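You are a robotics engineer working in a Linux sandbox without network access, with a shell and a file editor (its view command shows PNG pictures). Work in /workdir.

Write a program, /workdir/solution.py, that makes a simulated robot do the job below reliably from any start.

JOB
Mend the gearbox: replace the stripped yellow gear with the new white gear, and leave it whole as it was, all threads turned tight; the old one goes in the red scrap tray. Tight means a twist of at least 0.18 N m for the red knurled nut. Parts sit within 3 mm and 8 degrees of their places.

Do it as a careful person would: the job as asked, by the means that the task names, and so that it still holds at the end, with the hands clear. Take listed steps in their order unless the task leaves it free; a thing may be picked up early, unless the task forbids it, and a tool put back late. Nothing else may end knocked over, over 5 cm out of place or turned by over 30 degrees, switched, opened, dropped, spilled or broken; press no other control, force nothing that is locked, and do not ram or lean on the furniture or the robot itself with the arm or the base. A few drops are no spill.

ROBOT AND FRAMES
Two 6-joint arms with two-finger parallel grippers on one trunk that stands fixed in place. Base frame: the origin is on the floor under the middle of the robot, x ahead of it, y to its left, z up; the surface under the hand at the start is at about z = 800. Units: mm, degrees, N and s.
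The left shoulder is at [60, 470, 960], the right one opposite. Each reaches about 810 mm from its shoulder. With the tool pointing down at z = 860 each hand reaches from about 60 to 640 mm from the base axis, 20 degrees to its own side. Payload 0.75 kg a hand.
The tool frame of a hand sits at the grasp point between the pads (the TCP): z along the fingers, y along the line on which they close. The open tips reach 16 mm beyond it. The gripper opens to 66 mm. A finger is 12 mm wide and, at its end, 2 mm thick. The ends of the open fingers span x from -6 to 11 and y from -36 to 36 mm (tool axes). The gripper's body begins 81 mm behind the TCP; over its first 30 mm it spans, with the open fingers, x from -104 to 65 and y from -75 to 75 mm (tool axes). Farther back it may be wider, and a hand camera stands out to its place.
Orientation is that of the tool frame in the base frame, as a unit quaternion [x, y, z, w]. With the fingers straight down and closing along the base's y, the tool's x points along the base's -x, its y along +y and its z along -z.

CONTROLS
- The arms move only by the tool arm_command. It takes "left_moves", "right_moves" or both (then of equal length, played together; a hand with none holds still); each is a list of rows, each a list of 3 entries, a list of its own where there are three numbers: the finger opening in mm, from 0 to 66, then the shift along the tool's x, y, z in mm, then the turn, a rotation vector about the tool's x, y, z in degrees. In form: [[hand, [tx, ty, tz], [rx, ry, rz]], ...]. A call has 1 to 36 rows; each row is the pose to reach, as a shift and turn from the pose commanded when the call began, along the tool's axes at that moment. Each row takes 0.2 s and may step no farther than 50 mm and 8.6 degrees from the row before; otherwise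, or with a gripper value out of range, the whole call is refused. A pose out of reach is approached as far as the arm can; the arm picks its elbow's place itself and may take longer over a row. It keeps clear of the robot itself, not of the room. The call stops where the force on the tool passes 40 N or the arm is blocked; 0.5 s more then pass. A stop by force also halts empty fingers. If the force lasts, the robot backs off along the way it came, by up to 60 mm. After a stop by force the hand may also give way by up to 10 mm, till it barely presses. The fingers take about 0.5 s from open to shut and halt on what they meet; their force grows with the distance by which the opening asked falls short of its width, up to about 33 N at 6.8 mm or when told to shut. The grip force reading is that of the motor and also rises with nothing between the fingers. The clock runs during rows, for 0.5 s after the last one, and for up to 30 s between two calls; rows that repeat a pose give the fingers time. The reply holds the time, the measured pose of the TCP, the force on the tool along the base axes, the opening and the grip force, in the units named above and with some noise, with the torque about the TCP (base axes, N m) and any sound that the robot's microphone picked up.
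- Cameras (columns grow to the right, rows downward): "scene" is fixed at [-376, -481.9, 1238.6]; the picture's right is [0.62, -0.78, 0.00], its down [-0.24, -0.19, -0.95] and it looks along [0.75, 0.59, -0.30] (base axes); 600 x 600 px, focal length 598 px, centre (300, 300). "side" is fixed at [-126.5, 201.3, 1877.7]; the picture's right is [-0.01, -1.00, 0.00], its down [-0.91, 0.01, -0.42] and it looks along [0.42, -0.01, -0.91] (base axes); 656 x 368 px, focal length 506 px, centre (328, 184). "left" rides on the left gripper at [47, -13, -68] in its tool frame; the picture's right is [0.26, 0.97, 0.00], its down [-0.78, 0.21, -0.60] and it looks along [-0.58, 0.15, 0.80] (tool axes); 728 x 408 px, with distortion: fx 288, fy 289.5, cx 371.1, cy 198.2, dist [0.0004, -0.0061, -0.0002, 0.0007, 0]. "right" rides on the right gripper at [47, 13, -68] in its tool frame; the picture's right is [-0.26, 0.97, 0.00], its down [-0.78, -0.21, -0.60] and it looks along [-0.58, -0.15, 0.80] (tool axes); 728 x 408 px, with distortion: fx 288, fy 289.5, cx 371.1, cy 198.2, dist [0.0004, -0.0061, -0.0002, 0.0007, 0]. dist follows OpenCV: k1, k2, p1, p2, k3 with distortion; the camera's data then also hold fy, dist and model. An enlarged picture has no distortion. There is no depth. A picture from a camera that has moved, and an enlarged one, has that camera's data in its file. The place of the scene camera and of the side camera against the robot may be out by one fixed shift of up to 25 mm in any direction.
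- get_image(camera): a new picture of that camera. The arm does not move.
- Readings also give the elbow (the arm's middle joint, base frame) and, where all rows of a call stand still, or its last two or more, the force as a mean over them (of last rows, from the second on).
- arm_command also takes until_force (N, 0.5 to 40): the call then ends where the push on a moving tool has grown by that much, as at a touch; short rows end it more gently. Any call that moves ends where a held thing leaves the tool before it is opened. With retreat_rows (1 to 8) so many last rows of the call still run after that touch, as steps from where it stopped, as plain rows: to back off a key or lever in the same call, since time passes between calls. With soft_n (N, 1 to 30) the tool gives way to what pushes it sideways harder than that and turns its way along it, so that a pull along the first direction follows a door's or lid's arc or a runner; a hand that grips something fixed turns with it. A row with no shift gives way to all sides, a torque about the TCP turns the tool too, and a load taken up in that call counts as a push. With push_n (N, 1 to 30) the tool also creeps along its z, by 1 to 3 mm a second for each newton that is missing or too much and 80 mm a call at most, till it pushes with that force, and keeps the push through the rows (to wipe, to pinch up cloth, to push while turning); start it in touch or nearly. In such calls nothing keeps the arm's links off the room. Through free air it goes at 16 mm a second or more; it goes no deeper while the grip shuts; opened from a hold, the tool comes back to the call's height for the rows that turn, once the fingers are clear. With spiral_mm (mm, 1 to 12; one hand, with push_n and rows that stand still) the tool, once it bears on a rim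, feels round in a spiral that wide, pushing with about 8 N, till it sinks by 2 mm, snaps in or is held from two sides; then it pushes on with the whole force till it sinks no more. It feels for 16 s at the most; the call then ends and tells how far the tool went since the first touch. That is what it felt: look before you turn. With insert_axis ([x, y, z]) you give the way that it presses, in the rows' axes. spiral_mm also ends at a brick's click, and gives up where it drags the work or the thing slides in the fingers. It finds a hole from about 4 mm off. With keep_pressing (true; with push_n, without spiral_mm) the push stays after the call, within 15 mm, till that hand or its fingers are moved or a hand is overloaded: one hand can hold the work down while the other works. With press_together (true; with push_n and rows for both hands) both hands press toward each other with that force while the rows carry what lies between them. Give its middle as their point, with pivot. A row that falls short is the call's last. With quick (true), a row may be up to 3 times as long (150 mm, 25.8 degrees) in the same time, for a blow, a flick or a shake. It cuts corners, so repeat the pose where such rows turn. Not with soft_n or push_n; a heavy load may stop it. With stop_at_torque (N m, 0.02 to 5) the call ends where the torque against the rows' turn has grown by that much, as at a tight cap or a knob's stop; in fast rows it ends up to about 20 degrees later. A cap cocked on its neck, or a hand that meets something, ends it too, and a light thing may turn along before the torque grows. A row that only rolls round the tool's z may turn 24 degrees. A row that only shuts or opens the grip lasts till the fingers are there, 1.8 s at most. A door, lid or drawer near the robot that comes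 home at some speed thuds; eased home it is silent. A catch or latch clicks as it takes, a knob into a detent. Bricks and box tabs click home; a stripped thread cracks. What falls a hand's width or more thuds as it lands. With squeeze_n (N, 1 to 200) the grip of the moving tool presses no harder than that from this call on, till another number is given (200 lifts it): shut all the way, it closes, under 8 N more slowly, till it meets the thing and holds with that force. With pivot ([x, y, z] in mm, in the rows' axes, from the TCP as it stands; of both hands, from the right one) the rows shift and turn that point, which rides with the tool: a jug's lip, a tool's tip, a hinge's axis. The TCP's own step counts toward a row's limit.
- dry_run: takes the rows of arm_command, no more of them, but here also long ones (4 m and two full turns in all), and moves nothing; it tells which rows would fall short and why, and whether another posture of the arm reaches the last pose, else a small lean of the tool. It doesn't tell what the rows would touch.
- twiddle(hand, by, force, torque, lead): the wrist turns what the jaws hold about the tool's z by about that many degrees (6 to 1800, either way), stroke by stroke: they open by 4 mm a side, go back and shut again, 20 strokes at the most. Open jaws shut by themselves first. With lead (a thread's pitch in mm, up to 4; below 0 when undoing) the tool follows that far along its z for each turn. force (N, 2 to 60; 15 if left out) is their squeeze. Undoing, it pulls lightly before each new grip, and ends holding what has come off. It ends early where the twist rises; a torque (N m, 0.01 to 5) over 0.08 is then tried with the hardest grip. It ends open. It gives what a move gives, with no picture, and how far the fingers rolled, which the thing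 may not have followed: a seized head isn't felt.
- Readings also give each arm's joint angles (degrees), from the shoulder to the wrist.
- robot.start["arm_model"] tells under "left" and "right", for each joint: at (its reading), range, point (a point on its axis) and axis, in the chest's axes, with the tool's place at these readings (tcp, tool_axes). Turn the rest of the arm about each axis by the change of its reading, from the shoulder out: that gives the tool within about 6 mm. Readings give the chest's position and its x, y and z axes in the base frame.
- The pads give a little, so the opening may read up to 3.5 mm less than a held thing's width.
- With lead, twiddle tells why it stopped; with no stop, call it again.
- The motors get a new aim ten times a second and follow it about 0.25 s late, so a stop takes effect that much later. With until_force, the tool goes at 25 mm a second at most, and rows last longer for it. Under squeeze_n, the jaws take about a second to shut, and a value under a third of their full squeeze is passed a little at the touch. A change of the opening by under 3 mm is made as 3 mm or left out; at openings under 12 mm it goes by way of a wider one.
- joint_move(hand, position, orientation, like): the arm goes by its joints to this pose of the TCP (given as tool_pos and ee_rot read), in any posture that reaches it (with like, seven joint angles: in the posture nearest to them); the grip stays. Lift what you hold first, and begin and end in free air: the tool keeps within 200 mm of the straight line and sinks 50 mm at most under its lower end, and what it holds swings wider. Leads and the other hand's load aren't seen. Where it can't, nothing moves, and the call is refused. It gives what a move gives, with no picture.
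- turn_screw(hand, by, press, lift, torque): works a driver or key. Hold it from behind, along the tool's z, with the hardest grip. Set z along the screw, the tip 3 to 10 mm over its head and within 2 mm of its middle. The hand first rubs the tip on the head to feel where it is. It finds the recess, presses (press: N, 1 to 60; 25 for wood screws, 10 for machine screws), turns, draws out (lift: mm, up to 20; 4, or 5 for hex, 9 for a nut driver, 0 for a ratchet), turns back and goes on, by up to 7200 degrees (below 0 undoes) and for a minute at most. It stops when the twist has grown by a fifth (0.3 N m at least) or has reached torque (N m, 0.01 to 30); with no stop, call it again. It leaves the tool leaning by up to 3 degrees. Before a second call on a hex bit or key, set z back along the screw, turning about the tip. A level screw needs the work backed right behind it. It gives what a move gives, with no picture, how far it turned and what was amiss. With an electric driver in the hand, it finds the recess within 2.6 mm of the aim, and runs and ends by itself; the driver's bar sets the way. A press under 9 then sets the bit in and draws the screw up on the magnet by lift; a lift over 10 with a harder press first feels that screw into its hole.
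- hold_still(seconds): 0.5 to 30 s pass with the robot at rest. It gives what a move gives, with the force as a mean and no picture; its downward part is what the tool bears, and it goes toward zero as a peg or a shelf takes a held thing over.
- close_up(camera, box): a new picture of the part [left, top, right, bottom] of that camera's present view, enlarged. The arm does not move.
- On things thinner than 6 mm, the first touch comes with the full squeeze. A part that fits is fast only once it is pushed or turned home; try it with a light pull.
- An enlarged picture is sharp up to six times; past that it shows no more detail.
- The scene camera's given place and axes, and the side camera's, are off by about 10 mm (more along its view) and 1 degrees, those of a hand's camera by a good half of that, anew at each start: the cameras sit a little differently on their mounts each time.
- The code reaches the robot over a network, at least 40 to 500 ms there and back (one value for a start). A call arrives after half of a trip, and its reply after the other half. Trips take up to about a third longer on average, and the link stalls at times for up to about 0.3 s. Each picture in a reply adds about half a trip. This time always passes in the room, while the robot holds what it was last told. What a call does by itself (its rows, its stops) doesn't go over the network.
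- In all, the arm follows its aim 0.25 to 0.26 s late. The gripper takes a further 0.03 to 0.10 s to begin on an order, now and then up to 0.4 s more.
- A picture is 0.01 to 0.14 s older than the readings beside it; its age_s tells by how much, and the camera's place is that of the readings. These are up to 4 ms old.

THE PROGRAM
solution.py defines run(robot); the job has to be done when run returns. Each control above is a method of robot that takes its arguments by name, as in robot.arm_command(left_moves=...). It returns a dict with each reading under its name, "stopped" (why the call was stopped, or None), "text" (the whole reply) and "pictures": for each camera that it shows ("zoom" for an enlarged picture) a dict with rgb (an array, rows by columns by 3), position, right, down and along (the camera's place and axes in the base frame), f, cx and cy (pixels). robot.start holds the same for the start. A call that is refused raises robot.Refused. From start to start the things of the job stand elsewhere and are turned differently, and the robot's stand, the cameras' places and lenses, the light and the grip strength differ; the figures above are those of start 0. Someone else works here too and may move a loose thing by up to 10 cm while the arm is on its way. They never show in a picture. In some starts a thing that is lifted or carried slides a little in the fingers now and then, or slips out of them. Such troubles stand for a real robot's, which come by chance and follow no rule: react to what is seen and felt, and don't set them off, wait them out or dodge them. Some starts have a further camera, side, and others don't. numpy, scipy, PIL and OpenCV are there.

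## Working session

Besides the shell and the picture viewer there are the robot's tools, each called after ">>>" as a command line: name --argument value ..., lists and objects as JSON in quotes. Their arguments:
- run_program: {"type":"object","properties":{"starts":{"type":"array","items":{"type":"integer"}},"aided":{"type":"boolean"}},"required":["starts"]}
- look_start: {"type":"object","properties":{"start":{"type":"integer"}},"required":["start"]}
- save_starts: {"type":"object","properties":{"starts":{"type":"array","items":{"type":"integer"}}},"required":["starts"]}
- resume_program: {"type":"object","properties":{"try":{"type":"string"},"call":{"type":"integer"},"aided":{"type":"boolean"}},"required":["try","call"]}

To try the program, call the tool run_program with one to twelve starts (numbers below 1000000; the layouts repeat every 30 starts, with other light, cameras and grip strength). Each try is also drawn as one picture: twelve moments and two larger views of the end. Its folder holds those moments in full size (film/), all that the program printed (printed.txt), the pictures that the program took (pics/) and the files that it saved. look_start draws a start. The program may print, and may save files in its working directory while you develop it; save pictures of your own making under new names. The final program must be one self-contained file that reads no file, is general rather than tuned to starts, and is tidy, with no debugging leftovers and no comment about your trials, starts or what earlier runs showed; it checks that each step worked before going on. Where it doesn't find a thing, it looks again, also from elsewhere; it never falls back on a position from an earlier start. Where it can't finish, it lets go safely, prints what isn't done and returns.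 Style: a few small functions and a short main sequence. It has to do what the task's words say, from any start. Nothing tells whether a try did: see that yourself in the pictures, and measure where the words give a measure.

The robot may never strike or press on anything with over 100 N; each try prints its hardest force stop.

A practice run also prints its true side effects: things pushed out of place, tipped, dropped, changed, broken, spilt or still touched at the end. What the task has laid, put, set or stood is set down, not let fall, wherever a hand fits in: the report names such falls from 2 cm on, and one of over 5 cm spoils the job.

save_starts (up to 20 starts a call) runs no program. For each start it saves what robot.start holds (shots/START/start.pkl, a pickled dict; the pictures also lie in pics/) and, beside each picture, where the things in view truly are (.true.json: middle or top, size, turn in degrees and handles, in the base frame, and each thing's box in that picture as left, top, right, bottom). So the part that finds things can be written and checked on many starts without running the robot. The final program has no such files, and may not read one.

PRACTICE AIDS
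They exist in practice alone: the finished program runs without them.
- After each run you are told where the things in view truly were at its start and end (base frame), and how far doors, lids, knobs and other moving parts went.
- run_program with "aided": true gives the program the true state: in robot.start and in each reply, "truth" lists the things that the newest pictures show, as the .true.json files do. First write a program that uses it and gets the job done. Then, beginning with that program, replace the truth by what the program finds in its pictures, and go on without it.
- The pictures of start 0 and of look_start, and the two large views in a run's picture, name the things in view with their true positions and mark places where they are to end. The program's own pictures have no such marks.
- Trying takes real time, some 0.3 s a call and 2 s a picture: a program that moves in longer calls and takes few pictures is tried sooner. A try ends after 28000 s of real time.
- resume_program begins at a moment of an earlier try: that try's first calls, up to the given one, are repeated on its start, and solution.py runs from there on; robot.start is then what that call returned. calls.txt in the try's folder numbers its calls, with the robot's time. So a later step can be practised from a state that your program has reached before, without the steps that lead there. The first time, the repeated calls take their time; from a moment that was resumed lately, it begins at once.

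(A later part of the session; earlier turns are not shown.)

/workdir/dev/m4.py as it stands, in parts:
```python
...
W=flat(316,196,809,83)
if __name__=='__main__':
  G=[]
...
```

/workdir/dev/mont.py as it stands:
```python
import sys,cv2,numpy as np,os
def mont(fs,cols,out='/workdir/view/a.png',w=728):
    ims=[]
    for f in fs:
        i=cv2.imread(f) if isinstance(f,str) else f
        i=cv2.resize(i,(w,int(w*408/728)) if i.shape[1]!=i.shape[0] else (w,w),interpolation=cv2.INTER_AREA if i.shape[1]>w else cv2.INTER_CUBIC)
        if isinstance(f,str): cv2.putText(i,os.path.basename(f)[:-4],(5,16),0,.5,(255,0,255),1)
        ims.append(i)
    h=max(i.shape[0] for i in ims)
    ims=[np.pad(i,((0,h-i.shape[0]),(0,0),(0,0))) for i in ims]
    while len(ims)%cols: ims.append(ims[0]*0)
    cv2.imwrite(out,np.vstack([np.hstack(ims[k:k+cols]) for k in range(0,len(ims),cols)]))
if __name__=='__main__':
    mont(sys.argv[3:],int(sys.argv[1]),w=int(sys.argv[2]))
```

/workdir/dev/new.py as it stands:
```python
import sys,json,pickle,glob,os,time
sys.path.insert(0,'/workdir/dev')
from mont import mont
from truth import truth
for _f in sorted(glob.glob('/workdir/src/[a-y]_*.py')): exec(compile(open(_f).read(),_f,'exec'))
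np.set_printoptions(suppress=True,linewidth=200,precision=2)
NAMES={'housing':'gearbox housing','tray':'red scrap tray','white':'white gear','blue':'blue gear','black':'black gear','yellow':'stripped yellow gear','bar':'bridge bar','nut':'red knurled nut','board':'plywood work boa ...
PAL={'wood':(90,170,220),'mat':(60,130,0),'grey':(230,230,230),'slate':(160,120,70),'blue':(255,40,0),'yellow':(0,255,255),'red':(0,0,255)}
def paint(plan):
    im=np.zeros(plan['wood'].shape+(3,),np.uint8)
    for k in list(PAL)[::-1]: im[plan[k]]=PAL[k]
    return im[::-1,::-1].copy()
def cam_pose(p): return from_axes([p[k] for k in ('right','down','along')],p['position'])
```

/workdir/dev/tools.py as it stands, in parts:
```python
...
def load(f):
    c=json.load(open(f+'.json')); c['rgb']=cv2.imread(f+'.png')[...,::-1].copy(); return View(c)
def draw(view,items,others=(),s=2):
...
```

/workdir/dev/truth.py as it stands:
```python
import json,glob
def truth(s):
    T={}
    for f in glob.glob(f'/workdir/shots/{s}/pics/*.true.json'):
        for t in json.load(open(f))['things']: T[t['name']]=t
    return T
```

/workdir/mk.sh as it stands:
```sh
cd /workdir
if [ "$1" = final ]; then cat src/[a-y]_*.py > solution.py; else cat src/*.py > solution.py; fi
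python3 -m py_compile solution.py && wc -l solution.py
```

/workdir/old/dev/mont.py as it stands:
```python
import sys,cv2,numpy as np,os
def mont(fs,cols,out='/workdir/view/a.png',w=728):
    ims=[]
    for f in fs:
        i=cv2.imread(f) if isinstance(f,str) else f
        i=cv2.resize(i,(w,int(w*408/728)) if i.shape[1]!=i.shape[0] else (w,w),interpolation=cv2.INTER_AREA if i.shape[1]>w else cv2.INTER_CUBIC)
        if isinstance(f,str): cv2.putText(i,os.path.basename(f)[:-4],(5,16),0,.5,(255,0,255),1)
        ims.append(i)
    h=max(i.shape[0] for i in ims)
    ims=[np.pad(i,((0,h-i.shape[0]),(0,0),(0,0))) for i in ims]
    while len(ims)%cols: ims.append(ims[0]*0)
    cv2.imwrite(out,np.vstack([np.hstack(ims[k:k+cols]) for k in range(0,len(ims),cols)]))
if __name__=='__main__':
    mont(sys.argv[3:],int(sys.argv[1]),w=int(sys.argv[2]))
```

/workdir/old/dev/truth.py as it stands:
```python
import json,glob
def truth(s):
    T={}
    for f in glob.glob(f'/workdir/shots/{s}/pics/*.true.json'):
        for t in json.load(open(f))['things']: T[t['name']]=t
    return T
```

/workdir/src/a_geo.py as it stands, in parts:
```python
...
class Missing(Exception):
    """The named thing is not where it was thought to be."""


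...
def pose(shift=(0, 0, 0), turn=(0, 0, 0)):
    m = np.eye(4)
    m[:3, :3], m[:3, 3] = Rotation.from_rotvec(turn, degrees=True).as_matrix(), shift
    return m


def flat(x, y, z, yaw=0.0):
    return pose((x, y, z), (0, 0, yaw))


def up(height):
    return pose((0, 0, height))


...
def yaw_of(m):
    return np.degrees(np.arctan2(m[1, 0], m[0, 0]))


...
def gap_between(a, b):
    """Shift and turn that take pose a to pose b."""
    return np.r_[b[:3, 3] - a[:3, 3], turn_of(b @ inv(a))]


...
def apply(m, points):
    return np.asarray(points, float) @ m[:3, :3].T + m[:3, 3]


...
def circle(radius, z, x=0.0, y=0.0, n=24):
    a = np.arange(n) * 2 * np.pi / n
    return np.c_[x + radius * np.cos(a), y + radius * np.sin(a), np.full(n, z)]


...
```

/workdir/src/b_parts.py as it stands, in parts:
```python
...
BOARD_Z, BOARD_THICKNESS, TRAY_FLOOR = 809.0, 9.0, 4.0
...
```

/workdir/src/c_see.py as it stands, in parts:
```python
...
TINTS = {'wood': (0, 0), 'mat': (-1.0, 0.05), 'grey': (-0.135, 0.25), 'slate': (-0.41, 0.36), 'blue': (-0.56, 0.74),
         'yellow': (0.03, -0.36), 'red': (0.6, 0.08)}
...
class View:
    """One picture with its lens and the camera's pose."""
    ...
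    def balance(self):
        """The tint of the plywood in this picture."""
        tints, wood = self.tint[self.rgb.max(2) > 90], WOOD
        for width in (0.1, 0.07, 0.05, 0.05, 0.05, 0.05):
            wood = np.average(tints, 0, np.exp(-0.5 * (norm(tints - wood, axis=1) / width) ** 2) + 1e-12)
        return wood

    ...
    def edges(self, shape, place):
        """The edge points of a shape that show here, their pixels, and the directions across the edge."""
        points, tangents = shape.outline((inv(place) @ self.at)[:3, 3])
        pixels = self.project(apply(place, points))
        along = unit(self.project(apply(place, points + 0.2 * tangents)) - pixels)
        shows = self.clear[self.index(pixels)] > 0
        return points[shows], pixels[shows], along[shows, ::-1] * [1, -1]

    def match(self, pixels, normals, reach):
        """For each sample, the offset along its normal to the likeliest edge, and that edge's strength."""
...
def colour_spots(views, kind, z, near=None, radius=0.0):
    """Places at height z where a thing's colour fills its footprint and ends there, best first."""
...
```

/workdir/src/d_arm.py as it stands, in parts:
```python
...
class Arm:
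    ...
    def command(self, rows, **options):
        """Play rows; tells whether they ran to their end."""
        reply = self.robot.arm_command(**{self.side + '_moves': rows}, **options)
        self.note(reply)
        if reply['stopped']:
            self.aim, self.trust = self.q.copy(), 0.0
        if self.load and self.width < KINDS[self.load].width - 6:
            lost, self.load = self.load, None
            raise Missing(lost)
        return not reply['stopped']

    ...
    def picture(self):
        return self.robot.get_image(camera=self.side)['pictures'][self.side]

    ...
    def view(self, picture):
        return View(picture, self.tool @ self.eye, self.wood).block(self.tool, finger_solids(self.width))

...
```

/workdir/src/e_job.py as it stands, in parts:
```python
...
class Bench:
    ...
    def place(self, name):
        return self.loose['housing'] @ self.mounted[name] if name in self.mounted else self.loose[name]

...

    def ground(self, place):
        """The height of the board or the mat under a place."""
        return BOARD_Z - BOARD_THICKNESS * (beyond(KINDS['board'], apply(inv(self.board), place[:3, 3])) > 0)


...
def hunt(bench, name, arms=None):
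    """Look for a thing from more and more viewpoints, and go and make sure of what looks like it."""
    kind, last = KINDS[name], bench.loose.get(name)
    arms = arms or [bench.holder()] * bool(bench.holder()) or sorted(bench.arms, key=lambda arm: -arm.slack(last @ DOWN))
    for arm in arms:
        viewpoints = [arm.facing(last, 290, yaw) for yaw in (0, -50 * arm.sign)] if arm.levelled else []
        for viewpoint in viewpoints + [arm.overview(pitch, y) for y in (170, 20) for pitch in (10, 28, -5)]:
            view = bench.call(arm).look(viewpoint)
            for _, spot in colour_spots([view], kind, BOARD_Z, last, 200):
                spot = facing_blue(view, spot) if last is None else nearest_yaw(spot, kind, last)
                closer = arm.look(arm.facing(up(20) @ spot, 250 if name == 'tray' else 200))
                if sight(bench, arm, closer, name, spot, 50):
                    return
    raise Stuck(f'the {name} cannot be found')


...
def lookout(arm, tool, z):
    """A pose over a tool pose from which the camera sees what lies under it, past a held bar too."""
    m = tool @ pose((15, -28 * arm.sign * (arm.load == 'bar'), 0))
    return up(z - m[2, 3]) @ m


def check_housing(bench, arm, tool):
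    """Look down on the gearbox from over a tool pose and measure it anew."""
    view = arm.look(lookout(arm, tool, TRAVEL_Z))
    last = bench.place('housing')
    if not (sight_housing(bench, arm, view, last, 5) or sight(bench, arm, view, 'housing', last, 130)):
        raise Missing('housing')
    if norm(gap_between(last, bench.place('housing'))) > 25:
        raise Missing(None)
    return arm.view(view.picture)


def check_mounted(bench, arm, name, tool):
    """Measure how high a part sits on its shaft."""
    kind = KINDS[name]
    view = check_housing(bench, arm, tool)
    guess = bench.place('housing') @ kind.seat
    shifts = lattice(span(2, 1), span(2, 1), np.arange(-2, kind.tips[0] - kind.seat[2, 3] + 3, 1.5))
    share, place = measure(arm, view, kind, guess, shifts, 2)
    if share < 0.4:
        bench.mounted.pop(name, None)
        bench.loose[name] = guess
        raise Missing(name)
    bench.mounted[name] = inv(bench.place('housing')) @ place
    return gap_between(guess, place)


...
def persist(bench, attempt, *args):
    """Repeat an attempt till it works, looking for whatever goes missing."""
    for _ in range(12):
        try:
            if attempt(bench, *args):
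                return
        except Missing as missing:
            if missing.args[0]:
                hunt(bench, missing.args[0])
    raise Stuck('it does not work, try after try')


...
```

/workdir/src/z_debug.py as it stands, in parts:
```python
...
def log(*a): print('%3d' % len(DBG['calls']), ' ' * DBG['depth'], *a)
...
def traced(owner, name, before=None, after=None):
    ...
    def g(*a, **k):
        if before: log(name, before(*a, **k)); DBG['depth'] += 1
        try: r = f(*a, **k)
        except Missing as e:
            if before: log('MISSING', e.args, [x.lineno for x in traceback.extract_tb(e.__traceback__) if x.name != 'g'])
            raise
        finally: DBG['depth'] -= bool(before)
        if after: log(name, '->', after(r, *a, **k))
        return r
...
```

```bash
cd /workdir && python3 - <<'E'
import re
def sub(f,a,b,n=1):
    s=open(f).read(); assert s.count(a)>=1,(f,a); open(f,'w').write(s.replace(a,b))
sub('src/e_job.py',"m = tool @ pose((15, -28 * arm.sign * (arm.load == 'bar'), 0))","m = tool @ pose((10, 22 * arm.sign * (arm.load == 'bar'), 0))")
sub('src/e_job.py',"""    bench.mounted[name] = inv(bench.place('housing')) @ place
    return gap_between(guess, place)""","""    bench.mounted[name] = up(place[2, 3] - guess[2, 3]) @ kind.seat
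    return gap_between(guess, place)""")
sub('src/e_job.py',"""        bench.mounted.pop(name, None)
        bench.loose[name] = guess
        raise Missing(name)""","""        raise Missing(name, guess)""")
sub('src/e_job.py',"""            if missing.args[0]:
                hunt(bench, missing.args[0])""","""            if missing.place is not None:
                bench.mounted.pop(missing.name, None)
                bench.loose[missing.name] = flat(*missing.place[:2, 3], BOARD_Z, yaw_of(missing.place))
            if missing.name:
                hunt(bench, missing.name)""")
sub('src/e_job.py',"Missing(None)","Missing()")
sub('src/d_arm.py',"raise Missing(lost)","raise Missing(lost, self.tool @ self.held)")
sub('src/a_geo.py','''    """The named thing is not where it was thought to be."""
''','''    """Things are not as they were thought to be; if one is named, it has to be looked for round a place."""

    def __init__(self, name=None, place=None):
        self.name, self.place = name, place
''')
sub('src/e_job.py',"""            for _, spot in colour_spots([view], kind, BOARD_Z, last, 200):
""","""            for _, spot in colour_spots([view], kind, BOARD_Z, last, 380):
                if not bench.within(spot):
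                    continue
""")
sub('src/e_job.py',"""    def ground(self, place):""","""    def within(self, place):
        \"\"\"Whether a place lies in the stretch of the bench where the job is done.\"\"\"
        if self.board is None:
            return True
        x, y, _ = apply(inv(self.board), place[:3, 3])
        return self.ends[0] + 25 < x < self.ends[1] - 25 and abs(y) < 190

    def ground(self, place):""")
sub('src/z_debug.py',"log('MISSING', e.args,","log('MISSING', e.name,")
E
sh mk.sh
```

```text
1226 solution.py
```

>>> run_program --starts '[0]' --aided true

```text
start 0: the program ran to its end; ended at 546 s after 210 calls; force stops 0; side effects: none; picture: runs/017_start0/film.png
truly, at the start (base frame, mm): gearbox housing middle [392.0, -71.0, 854.0], turned -102.0 degrees; black gear middle [398.0, -41.0, 853.0], turned -102.0 degrees; white gear middle [316.0, 196.0, 818.0], turned 83.0 degrees; blue gear middle [386.0, -100.0, 871.0], turned -102.0 degrees; bridge bar middle [392.0, -71.0, 886.0], turned -102.0 degrees; red knurled nut middle [392.0, -71.0, 898.0], turned -102.0 degrees; stripped yellow gear middle [392.0, -71.0, 862.0], turned -102.0 degrees; scrap top [390.0, -239.0, 813.0], turned -90.0 degrees; plywood work board middle [372.0, 1.0, 804.0], turned -90.0 degrees; red scrap tray middle [390.0, -239.0, 820.0], turned -90.0 degrees; blue motor shaft middle [640.0, 114.0, 835.0], turned to 0.0 degrees (shut 0.0, open 360.0); blue turntable motor middle [657.0, 127.0, 817.0], turned 38.0 degrees; big cardboard offcut middle [595.0, 319.0, 802.0], turned -88.0 degrees; super glue tube middle [599.0, -298.0, 805.0], turned 118.0 degrees; black cross connector middle [628.0, -162.0, 810.0], turned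 -74.0 degrees; super glue tube cap middle [626.0, -284.0, 806.0], turned 118.0 degrees
truly, at the end (base frame, mm): gearbox housing middle [392.0, -71.0, 854.0], turned -102.0 degrees; black gear middle [399.0, -41.0, 853.0], turned -125.0 degrees; white gear middle [316.0, 196.0, 818.0], turned 83.0 degrees; blue gear middle [386.0, -100.0, 871.0], turned -102.0 degrees; bridge bar middle [437.0, -395.0, 804.0], turned -90.0 degrees; red knurled nut middle [317.0, -353.0, 808.0], turned -135.0 degrees; stripped yellow gear middle [392.0, -71.0, 862.0], turned -102.0 degrees; scrap top [390.0, -239.0, 813.0], turned -90.0 degrees; gearbox leaflet middle [371.0, 542.0, 933.0], turned -88.0 degrees; red scrap tray middle [390.0, -239.0, 820.0], turned -90.0 degrees
truly, parts that move: blue motor shaft turns from 0 (shut) to 360 (open) degrees: 0 at the start, 0 to 0 on the way, 0 at the end
> part (397.2 -38.1 862.0 y77.9 t0.0) tool (395.8 -41.8 878.1 y77.8 t0.2) T(387 -100 862 y-102 t0 @157)
159   MISSING None [944]
159  take blue right tool (396.6 -41.0 878.5 y77.9 t0.0) T(387 -100 862 y-102 t0 @159)
161   find -> box 0.74 (390.9 -67.2 809.2 y77.8 t0.2) d[-0.   0.2  0.2]
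161   level -> right lean [2.4 1.1 0. ] rise -1.0
164   reach_round -> part (397.3 -37.5 862.0 y77.7 t0.0) tool (396.3 -39.6 878.9 y77.8 t0.2) T(387 -100 862 y-102 t0 @164)
166   MISSING None [944]
166  take blue right tool (396.7 -40.4 878.5 y77.7 t0.0) T(386 -100 862 y-102 t0 @166)
168   find -> box 0.78 (391.1 -66.9 808.9 y77.6 t0.1) d[ 0.1 -0.1 -0.1]
168   level -> right lean [2.3 1.1 0. ] rise -1.0
171   reach_round -> part (397.6 -37.8 862.0 y77.6 t0.0) tool (396.9 -41.2 877.6 y77.6 t0.2) T(386 -100 862 y-102 t0 @171)
173   MISSING None [944]
173  take blue right tool (397.0 -40.8 878.5 y77.6 t0.0) T(386 -100 862 y-102 t0 @173)
175   find -> box 0.76 (390.9 -67.5 808.4 y77.6 t0.2) d[-0.3 -0.3 -0.6]
175   level -> right lean [2.4 0.9 0. ] rise -0.2
180   reach_round -> part (397.4 -37.7 862.0 y77.6 t0.0) tool (396.7 -40.8 879.5 y77.6 t0.1) T(386 -100 862 y-102 t0 @180)
182   MISSING None [944]
182  take blue right tool (396.7 -40.6 878.5 y77.6 t0.0) T(386 -100 862 y-102 t0 @182)
184   find -> box 0.74 (390.5 -67.7 809.7 y77.4 t0.1) d[-0.4 -0.7  0.7]
184   level -> right lean [2.4 1.  0. ] rise -1.0
189   reach_round -> part (396.9 -38.6 862.0 y77.4 t0.0) tool (396.6 -42.7 877.1 y77.4 t0.2) T(386 -100 862 y-102 t0 @189)
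191   MISSING None [944]
191  take blue right tool (396.3 -41.5 878.5 y77.4 t0.0) T(386 -100 862 y-102 t0 @191)
193   find -> box 0.75 (390.3 -66.9 808.6 y78.0 t0.1) d[-0.2  1.  -0.4]
193   level -> right lean [2.4 1.1 0. ] rise -0.7
197   reach_round -> part (396.5 -37.8 862.0 y78.0 t0.0) tool (395.5 -41.5 877.9 y78.1 t0.1) T(386 -100 862 y-102 t0 @197)
199   MISSING None [944]
199  take blue right tool (395.9 -40.7 878.5 y78.0 t0.0) T(386 -100 862 y-102 t0 @199)
201   find -> box 0.74 (390.5 -67.1 809.3 y77.8 t0.1) d[ 0.3 -0.   0.3]
201   level -> right lean [2.4 1.  0. ] rise -0.9
206   reach_round -> part (396.9 -37.6 862.0 y77.8 t0.0) tool (395.8 -40.2 876.6 y77.8 t0.2) T(386 -100 862 y-102 t0 @206)
208   MISSING None [944]
stopped: it does not work, try after try. Not done: put the blue gear aside; scrap the yellow gear; fit the white gear; refit the blue gear; refit the bar; put the nut on; tighten the nut
calls 210 pictures 36 real 578 s cpu 151
```

```bash
cd /workdir && head -120 runs/017_start0/printed.txt | cut -c1-190
```

```text
  5  find -> box 0.98 (253.2 171.2 1062.2 y-165.0 t9.9) d[ 3.5  2.3 -8.4]
  5  hunt housing
  6   colour_spots -> slate 0.33[386 -22 167] 0.32[298 444  94]
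  9   colour_spots -> slate 0.31[394 -66  80]
  9   find -> box 0.92 (391.6 -71.0 809.7 y79.2 t0.3) d[-2.4 -5.   0.7]
  9   level -> left lean [0.3 0.1 0. ] rise -0.5
  9  hunt -> (392.0 -70.4 809.0 y79.2 t0.0)T(392 -71 809 y-102 t0 @9)
 21  find -> box 0.98 (252.5 -169.2 1067.7 y165.1 t10.1) d[ 1.3 -1.7 -1.6]
 21  hunt housing
 22   colour_spots -> slate 0.62[402 -64  77]
 25   colour_spots -> slate 0.43[398 -72  77]
 25   find -> box 0.80 (397.2 -69.7 808.7 y77.9 t2.1) d[-0.8  2.3 -0.3]
 25   level -> right lean [1.9 0.8 0. ] rise -0.1
 25  hunt -> (392.1 -68.1 809.0 y78.0 t0.0)T(392 -71 809 y-102 t0 @25)
 32  colour_spots -> wood 0.99[370   2  90]
 32  colour_spots -> red 
 32  colour_spots -> red 
 32  colour_spots -> red 
 32  colour_spots -> red 1.23[ 396 -232   88]
 32  colour_spots -> red 1.26[ 394 -236   88]
 32  colour_spots -> red 1.26[ 392 -240   88]
 32  colour_spots -> grey 0.64[292 344   0] 0.63[432 348   0] 0.39[328 344   0]
 32  colour_spots -> grey 1.29[310 196   0] 0.67[292 344   0] 0.63[432 348   0]
 32  colour_spots -> grey 1.30[312 196   0] 0.67[658 136   0] 0.63[434 350   0]
 32  colour_spots -> grey 0.79[462 -72   0] 0.76[ 450 -120    0] 0.61[480  12   0]
 32  colour_spots -> grey 0.71[478  36   0] 0.59[464   4   0] 0.58[ 224 -262    0]
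 32  colour_spots -> grey 0.80[ 420 -140    0] 0.53[ 224 -166    0] 0.34[ 224 -314    0]
 32  survey -> board (370.0 2.0 809.0 y90.7 t0.0) ends [-685, 325] housing (392.1 -68.1 809.0 y78.0 t0.0)T(392 -71 809 y-102 t0 @32) tray (392.0 -240.0 809.0 y88.0 t0.0)T(390 -239 809 y-90 t
done: find the parts
 35  find -> box 0.90 (391.9 -67.8 809.4 y78.3 t0.1) d[-0.2  0.2  0.4]
 35  level -> right lean [1.8 0.8 0. ] rise -0.4
 36  find -> nut 0.88 (392.1 -67.9 890.1 y95.0 t0.3) d[0.  0.1 0.1]
 36  check_mounted -> nut [ 0.   0.1  0.1 -0.3 -0.1  0. ] T(392 -71 890 y-102 t0 @36) T(392 -71 809 y-102 t0 @36)
 42  roll -280 j5 -139.1 (391.7 -67.5 909.8 y10.6 t0.2) F[-2.2 -1.6  0.1] M0.09 w25.2
 46  roll -280 j5 -139.3 (392.8 -67.5 910.8 y10.8 t0.1) F[ 0.   0.6 -0.1] M0.08 w25.7
 50  roll -280 j5 -139.5 (392.7 -67.5 910.9 y10.9 t0.2) F[-2.9 -3.1  0.3] M0.07 w25.9
 54  roll -280 j5 -139.5 (392.7 -67.5 911.4 y10.9 t0.1) F[0.4 1.6 3.3] M0.05 w25.2
 58  roll -280 j5 -139.0 (393.0 -67.1 911.4 y10.4 t0.1) F[-3.1 -3.9 -0.7] M0.13 w25.2
 62  roll -280 j5 -139.5 (392.7 -67.3 911.9 y10.9 t0.1) F[-1.   0.6  2.2] M0.08 w25.9
 66  roll -280 j5 -139.5 (392.7 -67.2 912.0 y11.0 t0.0) F[0.3 1.  2.3] M0.10 w25.7
 70  roll -280 j5 -139.3 (393.2 -67.0 911.7 y10.7 t0.2) F[-2.6 -2.3  0.2] M0.06 w25.2
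 74  roll -280 j5 -139.5 (393.2 -67.4 911.6 y10.9 t0.1) F[-0.3  0.   1.1] M0.05 w25.2
 78  find -> box 0.91 (392.4 -67.9 809.0 y78.2 t0.5) d[0.3 0.1 0. ]
 78  level -> right lean [1.4 0.5 0. ] rise -0.5
 79  find -> nut 0.91 (392.9 -68.1 896.1 y94.5 t0.6) d[-0.6 -0.2  6.1]
 79  check_mounted -> nut [-0.6 -0.2  6.1 -0.3 -0.5  0. ] T(393 -71 896 y-117 t0 @79) T(393 -71 809 y-102 t0 @79)
done: undo the nut
 79  take nut right tool (393.5 -68.0 915.6 y-101.8 t0.0) T(393 -71 896 y-117 t0 @79)
 80   find -> box 0.94 (393.5 -68.1 808.9 y78.2 t0.1) d[-0.1 -0.1 -0.1]
 80   level -> right lean [1.4 0.4 0. ] rise -0.4
 82   reach_round -> part (393.6 -68.0 896.1 y78.2 t0.0) tool (393.7 -67.9 917.3 y-102.0 t0.1) T(393 -71 896 y-117 t0 @82)
 84   move err [-0.  -0.4 -4.3 -0.4  0.3  0. ] F[-1.8 -2.  -2.8] M-0.05 w25.2 slack 53
 84  take -> F[-1.8 -2.  -2.8] M-0.05 w25.2
 84  set_down nut ground (314.1 -353.7 800.0 y90.7 t0.0)
 88   find -> nut 0.94 (309.5 -359.4 918.1 y63.1 t1.1) d[-0.4  0.9 -0.2]
 88   held nut (0.3 -0.2 21.3 y179.9 t0.8) change [-0.6  0.8  0.2  0.8  0.1 -0. ]
 90   move err [ 2.8  1.5  3.2  0.1 -0.3 -0. ] F[-2.2 -1.5  9.2] M-0.05 w25.2 slack 317
 91   release -> (317.0 -351.4 799.3 y60.8 t0.5)
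 93   colour_spots -> red 1.27[ 318 -352    0]
 94   find -> nut 0.83 (317.2 -353.0 800.4 y77.7 t0.3) d[-0.8 -1.   0.3]
done: put the nut aside
 94  take bar right tool (394.2 -65.1 898.0 y-101.8 t0.0) T(393 -71 881 y-102 t0 @94)
 97   find -> box 0.93 (393.6 -68.3 809.0 y78.2 t0.1) d[-0.  -0.2 -0. ]
 97   level -> right lean [1.5 0.5 0. ] rise -0.3
 99   reach_round -> part (393.4 -68.2 881.0 y78.2 t0.0) tool (394.1 -64.4 898.0 y-101.8 t0.1) T(393 -71 881 y-102 t0 @99)
101   move err [-0.6 -0.6 -6.1 -0.5  0.4 -0.2] F[-0.5  1.5 -2.7] M-0.03 w21.6 slack 54
101  take -> F[-0.5  1.5 -2.7] M-0.03 w21.6
101  set_down bar ground (434.7 -397.3 800.0 y90.7 t0.0)
104   find -> bar 0.89 (454.7 -406.2 919.7 y90.5 t1.8) d[-0.4  0.4  0.8]
104   held bar (3.6 -0.2 16.2 y-180.0 t1.9) change [-0.4  0.4 -0.8  1.7  0.  -0.1]
107   move err [ 2.3  2.8  3.8  0.5 -0.5  0.3] F[-4.4 -0.8  4.6] M-0.04 w21.6 slack 211
108   release -> (434.5 -394.5 800.2 y90.9 t0.2)
110   colour_spots -> grey 0.95[ 438 -394   91]
110   find -> bar 0.91 (437.2 -395.7 801.4 y91.1 t1.2) d[-0.8 -1.7  1. ]
done: put the bar aside
110  take blue right tool (398.9 -41.7 878.5 y78.2 t0.0) T(387 -100 862 y-102 t0 @110)
114   find -> box 0.74 (393.0 -67.1 809.3 y77.8 t0.7) d[-0.4  1.1  0.3]
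114   level -> right lean [2.1 0.8 0. ] rise -0.7
120   reach_round -> part (397.7 -37.5 862.0 y77.8 t0.0) tool (397.2 -40.6 880.0 y77.8 t0.3) T(387 -100 862 y-102 t0 @120)
122   MISSING None [944]
122  take blue right tool (397.1 -40.4 878.5 y77.8 t0.0) T(387 -100 862 y-102 t0 @122)
124   find -> box 0.75 (391.8 -66.6 808.9 y77.8 t0.3) d[ 0.4  0.2 -0.1]
124   level -> right lean [2.3 1.  0. ] rise -0.7
126   reach_round -> part (397.5 -37.3 862.0 y77.8 t0.0) tool (397.4 -40.7 879.8 y77.8 t0.2) T(387 -100 862 y-102 t0 @126)
128   MISSING None [944]
128  take blue right tool (396.9 -40.2 878.5 y77.8 t0.0) T(387 -100 862 y-102 t0 @128)
130   find -> box 0.76 (391.1 -67.1 809.3 y78.0 t0.1) d[-0.2 -0.5  0.3]
130   level -> right lean [2.4 0.9 0. ] rise -0.9
133   reach_round -> part (397.2 -37.6 862.0 y78.0 t0.0) tool (396.9 -40.7 879.1 y78.1 t0.3) T(387 -100 862 y-102 t0 @133)
135   MISSING None [944]
135  take blue right tool (396.5 -40.5 878.5 y78.0 t0.0) T(387 -100 862 y-102 t0 @135)
137   find -> box 0.75 (391.1 -66.8 809.0 y77.9 t0.2) d[ 0.2  0.2 -0. ]
137   level -> right lean [2.3 1.1 0. ] rise -1.0
141   reach_round -> part (397.3 -37.8 862.0 y77.9 t0.0) tool (397.0 -40.2 879.5 y77.8 t0.3) T(387 -100 862 y-102 t0 @141)
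143   MISSING None [944]
143  take blue right tool (396.7 -40.7 878.5 y77.9 t0.0) T(387 -100 862 y-102 t0 @143)
145   find -> box 0.74 (391.2 -67.0 808.8 y77.8 t0.1) d[ 0.2  0.1 -0.2]
145   level -> right lean [2.4 1.2 0. ] rise -0.9
149   reach_round -> part (397.3 -37.8 862.0 y77.8 t0.0) tool (396.7 -40.8 879.1 y77.8 t0.2) T(387 -100 862 y-102 t0 @149)
151   MISSING None [944]
151  take blue right tool (396.7 -40.7 878.5 y77.8 t0.0) T(387 -100 862 y-102 t0 @151)
153   find -> box 0.74 (390.8 -67.3 809.0 y77.9 t0.0) d[-0.1 -0.2  0. ]
153   level -> right lean [2.4 1.2 0. ] rise -0.9
157   reach_round -> part (397.2 -38.1 862.0 y77.9 t0.0) tool (395.8 -41.8 878.1 y77.8 t0.2) T(387 -100 862 y-102 t0 @157)
159   MISSING None [944]
159  take blue right tool (396.6 -41.0 878.5 y77.9 t0.0) T(387 -100 862 y-102 t0 @159)
161   find -> box 0.74 (390.9 -67.2 809.2 y77.8 t0.2) d[-0.   0.2  0.2]
161   level -> right lean [2.4 1.1 0. ] rise -1.0
164   reach_round -> part (397.3 -37.5 862.0 y77.7 t0.0) tool (396.3 -39.6 878.9 y77.8 t0.2) T(387 -100 862 y-102 t0 @164)
166   MISSING None [944]
166  take blue right tool (396.7 -40.4 878.5 y77.7 t0.0) T(386 -100 862 y-102 t0 @166)
168   find -> box 0.78 (391.1 -66.9 808.9 y77.6 t0.1) d[ 0.1 -0.1 -0.1]
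168   level -> right lean [2.3 1.1 0. ] rise -1.0
171   reach_round -> part (397.6 -37.8 862.0 y77.6 t0.0) tool (396.9 -41.2 877.6 y77.6 t0.2) T(386 -100 862 y-102 t0 @171)
173   MISSING None [944]
173  take blue right tool (397.0 -40.8 878.5 y77.6 t0.0) T(386 -100 862 y-102 t0 @173)
175   find -> box 0.76 (390.9 -67.5 808.4 y77.6 t0.2) d[-0.3 -0.3 -0.6]
175   level -> right lean [2.4 0.9 0. ] rise -0.2
180   reach_round -> part (397.4 -37.7 862.0 y77.6 t0.0) tool (396.7 -40.8 879.5 y77.6 t0.1) T(386 -100 862 y-102 t0 @180)
182   MISSING None [944]
```

```bash
cd /workdir && ls runs/017_start0/pics | head -12; cat > dev/replay.py <<'E'
"""replay.py RUN START [calls to draw...] : re-run the current src on a recorded run"""
from new import *
import new
def open_run(run,start):
    d=glob.glob(f'/workdir/runs/{int(run):03d}_start{start}')[0]
    st,calls,moves=pickle.load(open(d+'/record.pkl','rb')); return d,st,calls,moves
class Fake:
    class Refused(Exception): pass
    def __init__(s,run,start,upto=9999):
        s.d,s.start,s.calls,_=open_run(run,start); s.k=0; s.upto=upto
    def __getattr__(s,name):
        def call(**kw):
            if s.k>=min(len(s.calls),s.upto) or s.calls[s.k][0]!=name: raise EOFError('diverged at %d'%s.k)
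            r=s.calls[s.k][2]; s.k+=1
            for c,p in r['pictures'].items():
                f=glob.glob(s.d+'/pics/%03d_*.png'%s.k); p['rgb']=cv2.imread(f[0])[...,::-1].copy()
            return r
        return call
def overlay(view,shape,place,s=1):
    im=view.picture['rgb'][...,::-1].copy(); im[view.clear==0]=im[view.clear==0]*.6+40
    im=cv2.resize(im,None,fx=s,fy=s,interpolation=cv2.INTER_CUBIC)
    p,px,n=view.edges(shape,place)
    if len(p):
        g,st=view.match(px,n,1.5)
        for u,gg,ss in zip(px,g,st): cv2.circle(im,tuple(np.round(((u+.5)*s-.5)*8).astype(int).tolist()),7,(0,255,0) if abs(gg)<1 and ss>.065 else (255,0,255),-1,cv2.LINE_AA,3)
    return im
def replay(run,start,hook=None,upto=9999,quiet=False):
    G=dict()
    for f in sorted(glob.glob('/workdir/src/*.py')): exec(compile(open(f).read(),f,'exec'),G)
    fake=Fake(run,start,upto); G['DBG']['hook']=lambda *a:hook and hook(fake.k,G,*a)
    if quiet: G['print']=lambda *a,**k:None
    try: G['run'](fake)
    except EOFError as e: print(e)
    return G
if __name__=='__main__':
    want=[int(a) for a in sys.argv[3:]]; ims=[]
    def hook(k,G,views,shape,r):
        if k in want:
            for v in views:
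                im=overlay(v,shape,r[1]); cv2.putText(im,'%d %.2f'%(k,r[0]),(5,400),0,.6,(0,255,255),2); ims.append(im)
    replay(sys.argv[1],sys.argv[2],hook,max(want) if want else 9999,quiet=bool(want))
    if ims: mont(ims,2)
E
cat > dev/d4.py <<'E'
from replay import *
d,st,calls,moves=open_run(17,0); ims=[]
for k in (6,9,22,25):
    p=list(calls[k-1][2]['pictures'].values())[0]; p['rgb']=cv2.imread(glob.glob(d+'/pics/%03d_*.png'%k)[0])[...,::-1].copy()
    v=View(p,cam_pose(p)); v.wood=v.balance(); print(v.wood)
    lab=np.argmin([norm(v.tint-v.wood-t,axis=-1) for t in TINTS.values()],0)
    ims+=[p['rgb'][...,::-1].copy(),np.uint8([PAL[n] for n in TINTS])[lab]]
mont(ims,2)
q0,p2,p1,q,dr=(np.array([m[k] for m in moves if m[0]=='right']) for k in range(1,6)); E=np.array([m[8] for m in moves if m[0]=='right'])
for i in range(8,40): print(np.sign(np.round((p1-p2)[i],2)).astype(int),(q-p1)[i],dr[i],-E[i,:3],[m[7] for m in moves if m[0]=='right'][i])
E
python3 dev/d4.py
```

```text
000_left.json
000_left.png
000_right.json
000_right.png
000_scene.json
000_scene.png
000_side.json
000_side.png
007_left.json
007_left.png
008_left.json
008_left.pngTraceback (most recent call last):
  File "/workdir/dev/d4.py", line 4, in <module>
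    p=list(calls[k-1][2]['pictures'].values())[0]; p['rgb']=cv2.imread(glob.glob(d+'/pics/%03d_*.png'%k)[0])[...,::-1].copy()
                                                                       ~~~~~~~~~~~~~~~~~~~~~~~~~~~~~~~~~^^^
IndexError: list index out of range
```

View /workdir/view/a.png

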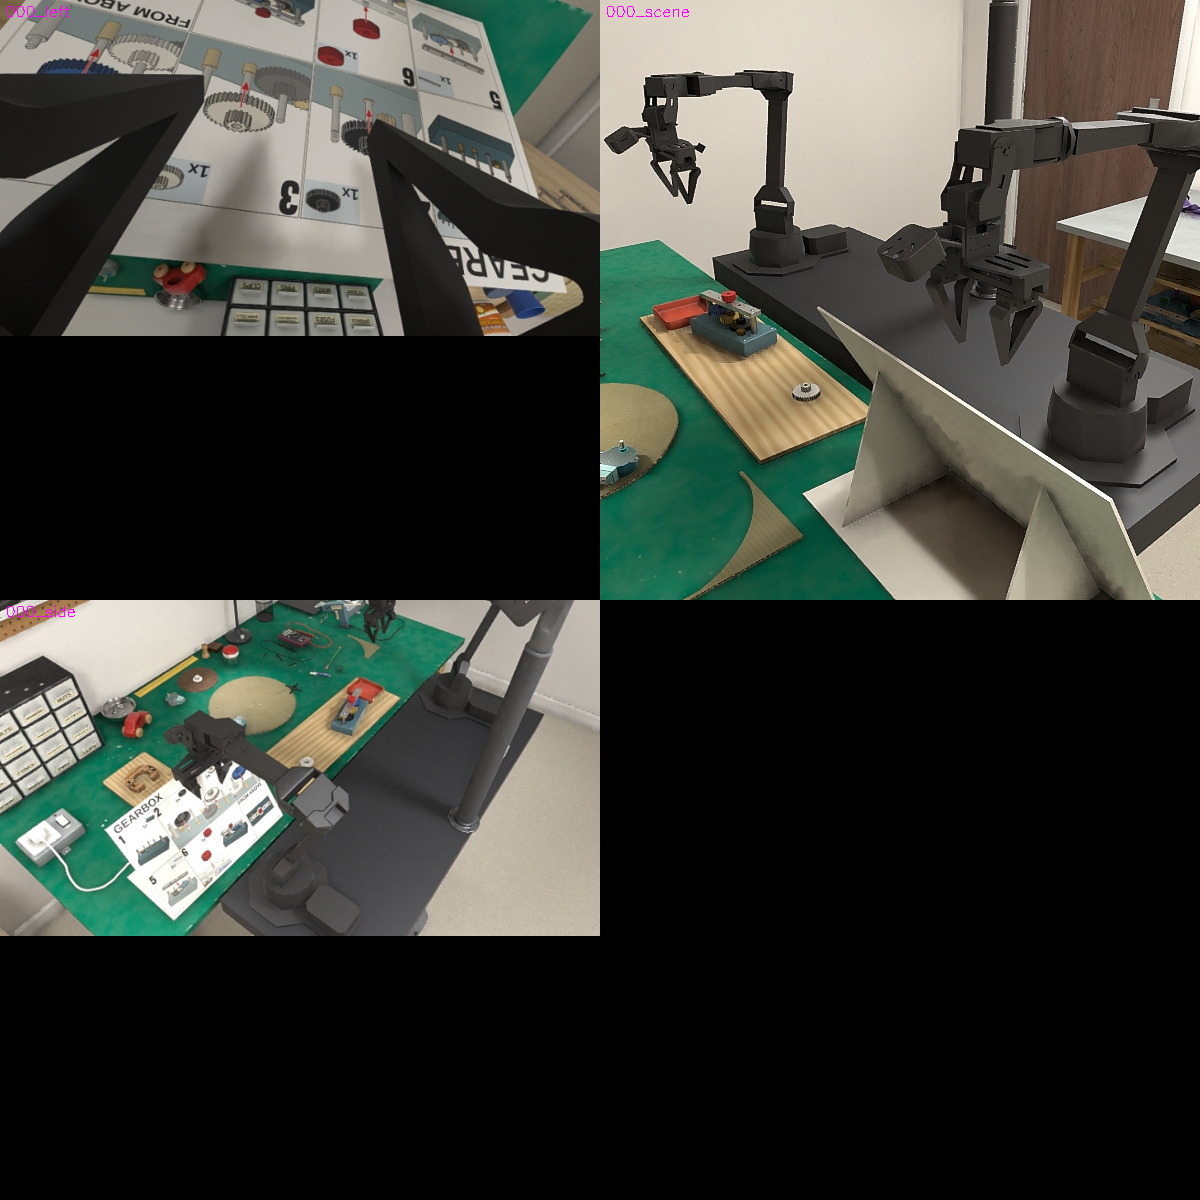

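```bash
cd /workdir && head -12 runs/017_start0/calls.txt; ls runs/017_start0/pics/*.png | wc -l; python3 - <<'E'
import re
s=open('dev/replay.py').read()
s=s.replace("st,calls,moves=pickle.load(open(d+'/record.pkl','rb')); return d,st,calls,moves","""st,calls,moves=pickle.load(open(d+'/record.pkl','rb'))
    fs=[f for f in sorted(glob.glob(d+'/pics/*.png'),key=lambda f:int(os.path.basename(f).split('_')[0])) if '/000_' not in f]
    ps=[p for c in calls for p in c[2]['pictures'].values()]; assert len(fs)==len(ps),(len(fs),len(ps))
    for f,p in zip(fs,ps): p['file']=f
    return d,st,calls,moves""")
s=s.replace("f=glob.glob(s.d+'/pics/%03d_*.png'%s.k); p['rgb']=cv2.imread(f[0])[...,::-1].copy()","p['rgb']=cv2.imread(p['file'])[...,::-1].copy()")
open('dev/replay.py','w').write(s)
s=open('dev/d4.py').read().replace("glob.glob(d+'/pics/%03d_*.png'%k)[0]","p['file']")
open('dev/d4.py','w').write(s)
E
python3 dev/d4.py
```

```text
1 2.0 s arm_command
2 5.5 s arm_command
3 7.3 s arm_command
4 11.2 s arm_command
5 11.3 s get_image
6 11.8 s get_image
7 16.2 s arm_command
8 18.8 s arm_command
9 18.9 s get_image
10 23.7 s arm_command
11 26.9 s arm_command
12 27.1 s get_image
40
[ 0.12 -0.3 ]
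[ 0.11 -0.3 ]
[ 0.13 -0.32]
[ 0.12 -0.32]
[-1  1 -1  1  1 -1] [ 0.19 -0.33  0.76  0.11 -0.2   0.03] [-0.17 -0.09  0.01  0.07 -0.09 -0.28] [-2.4  -1.4  -2.17] True
[-1  1 -1  1  1 -1] [ 0.05 -0.    0.19 -0.03 -0.11 -0.28] [-0.19 -0.09 -0.08  0.09 -0.04 -0.14] [-0.3  -0.1  -0.97] True
[-1  1 -1 -1  1 -1] [-0.19  0.94 -2.13 -0.    1.34 -0.24] [-0.04 -0.82  1.47  0.09 -1.08  0.05] [ 1.57 -0.74  2.  ] True
[ 1  1  1 -1 -1  1] [ 0.06 -0.62  1.93 -0.02 -1.39  0.21] [-0.08 -0.35  0.04  0.1  -0.04 -0.11] [-2.33 -2.14 -4.47] True
[ 1  1 -1  1  1 -1] [-0.03 -0.29  0.12  0.02 -0.02 -0.08] [-0.07 -0.22 -0.02  0.09 -0.04 -0.07] [-0.01 -0.29  1.96] True
[ 1  1  1 -1 -1  1] [-0.01  0.03 -0.03  0.05 -0.09 -0.15] [-0.07 -0.23 -0.01  0.09 -0.   -0.07] [ 0.19  0.41 -0.14] True
[ 0 -1 -1  0  1 -1] [-0.02  0.46  0.1   0.04  0.1   0.12] [-0.07 -0.37 -0.04  0.09 -0.03 -0.07] [-0.5  -0.8  -4.64] True
[-1 -1  1  0 -1  1] [-0.03  0.39 -0.39  0.05  0.07 -0.02] [-0.06 -0.49  0.08  0.09 -0.05 -0.07] [ 0.82  0.9  -1.44] True
[ 1  1 -1  1  1  1] [-0.05 -0.29 -0.12  0.2   0.41 -0.  ] [-0.05 -0.4   0.12  0.03 -0.18 -0.07] [-0.6  -0.39  3.31] True
[ 1  1  1 -1 -1  1] [-0.03 -0.12 -0.12  0.09  0.12  0.16] [-0.05 -0.36  0.15  0.   -0.22 -0.12] [0.1  0.11 1.71] True
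[ 0 -1 -1  0  1 -1] [-0.03  0.38  0.16 -0.   -0.15  0.01] [-0.05 -0.36  0.15  0.   -0.22 -0.12] [-0.  -0.4 -4.3] False
[ 0 -1 -1 -1  1 -1] [ 0.01  0.2  -0.25  0.03 -0.3  -0.16] [-0.05 -0.36  0.23  0.   -0.12 -0.07] [ 1.1   1.7  -0.47] True
[-1 -1  1  1 -1 -1] [-0.06 -0.45  0.16  0.54 -0.52 -0.34] [ 0.   -0.01  0.11 -0.42  0.28  0.2 ] [0.45 1.78 1.43] True
[ 1  1  1  0 -1  1] [ 0.05 -0.19  0.43  0.26  0.2  -0.  ] [-0.03  0.1  -0.14 -0.57  0.17  0.2 ] [-3.36 -0.66 -0.65] True
[-1  1  1 -1 -1  1] [ 0.07 -0.31 -0.5  -0.04  0.38  0.12] [-0.03  0.1  -0.14 -0.57  0.17  0.2 ] [2.84 1.54 3.25] False
[-1 -1 -1  1  1 -1] [ 0.04 -0.09  0.09  0.23 -0.26 -0.23] [-0.03  0.14 -0.18 -0.67  0.28  0.3 ] [0.1 0.9 0.1] True
[ 1 -1 -1  0  1  0] [-0.01 -0.15  0.19 -0.12  0.03 -0.2 ] [-0.03  0.21 -0.27 -0.62  0.27  0.39] [-0.9  -0.9  -0.17] True
[ 1  1 -1 -1  1 -1] [ 0.14  0.32  0.09 -0.79  0.34  0.6 ] [-0.14 -0.04 -0.34 -0.01 -0.   -0.07] [ 0.03 -2.24 -3.27] True
[ 1  1 -1  1 -1  1] [ 0.03  0.51 -0.85 -0.19  0.41  0.14] [-0.16 -0.28  0.06  0.08 -0.19 -0.14] [ 1.51  1.23 -0.23] True
[-1  1  1  1 -1 -1] [ 0.02  0.12 -0.19  0.09  0.04 -0.06] [-0.16 -0.32  0.13  0.05 -0.2  -0.12] [ 0.11  0.83 -0.03] True
[ 0 -1 -1  0  1 -1] [ 0.01  0.47  0.36 -0.   -0.29  0.16] [-0.16 -0.32  0.13  0.05 -0.2  -0.12] [-0.6 -0.6 -6.1] False
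[ 0 -1 -1  1  1 -1] [ 0.    0.48  0.3  -0.03 -0.34  0.07] [-0.16 -0.47  0.04  0.05 -0.1  -0.12] [-0.1  -0.3  -6.03] True
[-1 -1  1  1 -1 -1] [-0.35 -0.15  0.64  0.88 -0.5  -0.4 ] [ 0.09 -0.36 -0.41 -0.56  0.25  0.16] [-1.64  0.17 -2.13] True
[ 1 -1  1 -1  1  1] [ 0.14 -0.21  0.07  0.11  0.02  0.11] [ 0.02 -0.27 -0.43 -0.6   0.24  0.11] [-0.53  1.14  1.07] True
[-1  1  1 -1 -1  1] [ 0.12 -0.16  0.11  0.29 -0.13 -0.28] [ 0.02 -0.2  -0.48 -0.6   0.29  0.11] [-0.33  1.64  0.6 ] True
[-1  1  1 -1 -1  1] [ 0.18 -0.39 -0.32  0.42  0.12 -0.43] [ 0.02 -0.2  -0.48 -0.6   0.29  0.11] [2.27 2.84 3.8 ] False
[ 0 -1 -1  0  1 -1] [ 0.    0.26 -0.3   0.19  0.16 -0.29] [ 0.02 -0.3  -0.37 -0.67  0.24  0.21] [ 0.8  0.7 -0.5] True
[-1 -1 -1  1  1 -1] [ 0.09 -0.06 -0.13  0.07  0.06  0.06] [-0.01 -0.27 -0.33 -0.69  0.21  0.19] [0.3  0.9  1.07] True
[ 1  1 -1 -1  1  1] [ 0.08  0.67 -1.67 -0.84  0.78 -0.07] [-0.07 -0.79  0.95 -0.05 -0.38  0.25] [3.33 0.76 2.37] True
[-1 -1  1  1 -1  1] [-0.04  0.19  0.41  0.11 -0.19  0.25] [-0.04 -0.9   0.71 -0.11 -0.27  0.1 ] [-0.8  -1.11 -4.01] True
[ 1 -1 -1 -1  1 -1] [-0.04 -0.01  0.21 -0.18  0.15  0.2 ] [-0.04 -0.9   0.63 -0.05 -0.33  0.1 ] [-0.1  -1.71 -1.01] True
[ 1  1  1  1 -1 -1] [-0.02 -0.4   0.03  0.02 -0.17  0.12] [-0.04 -0.77  0.62 -0.05 -0.28  0.1 ] [0.7  0.69 3.59] True
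```

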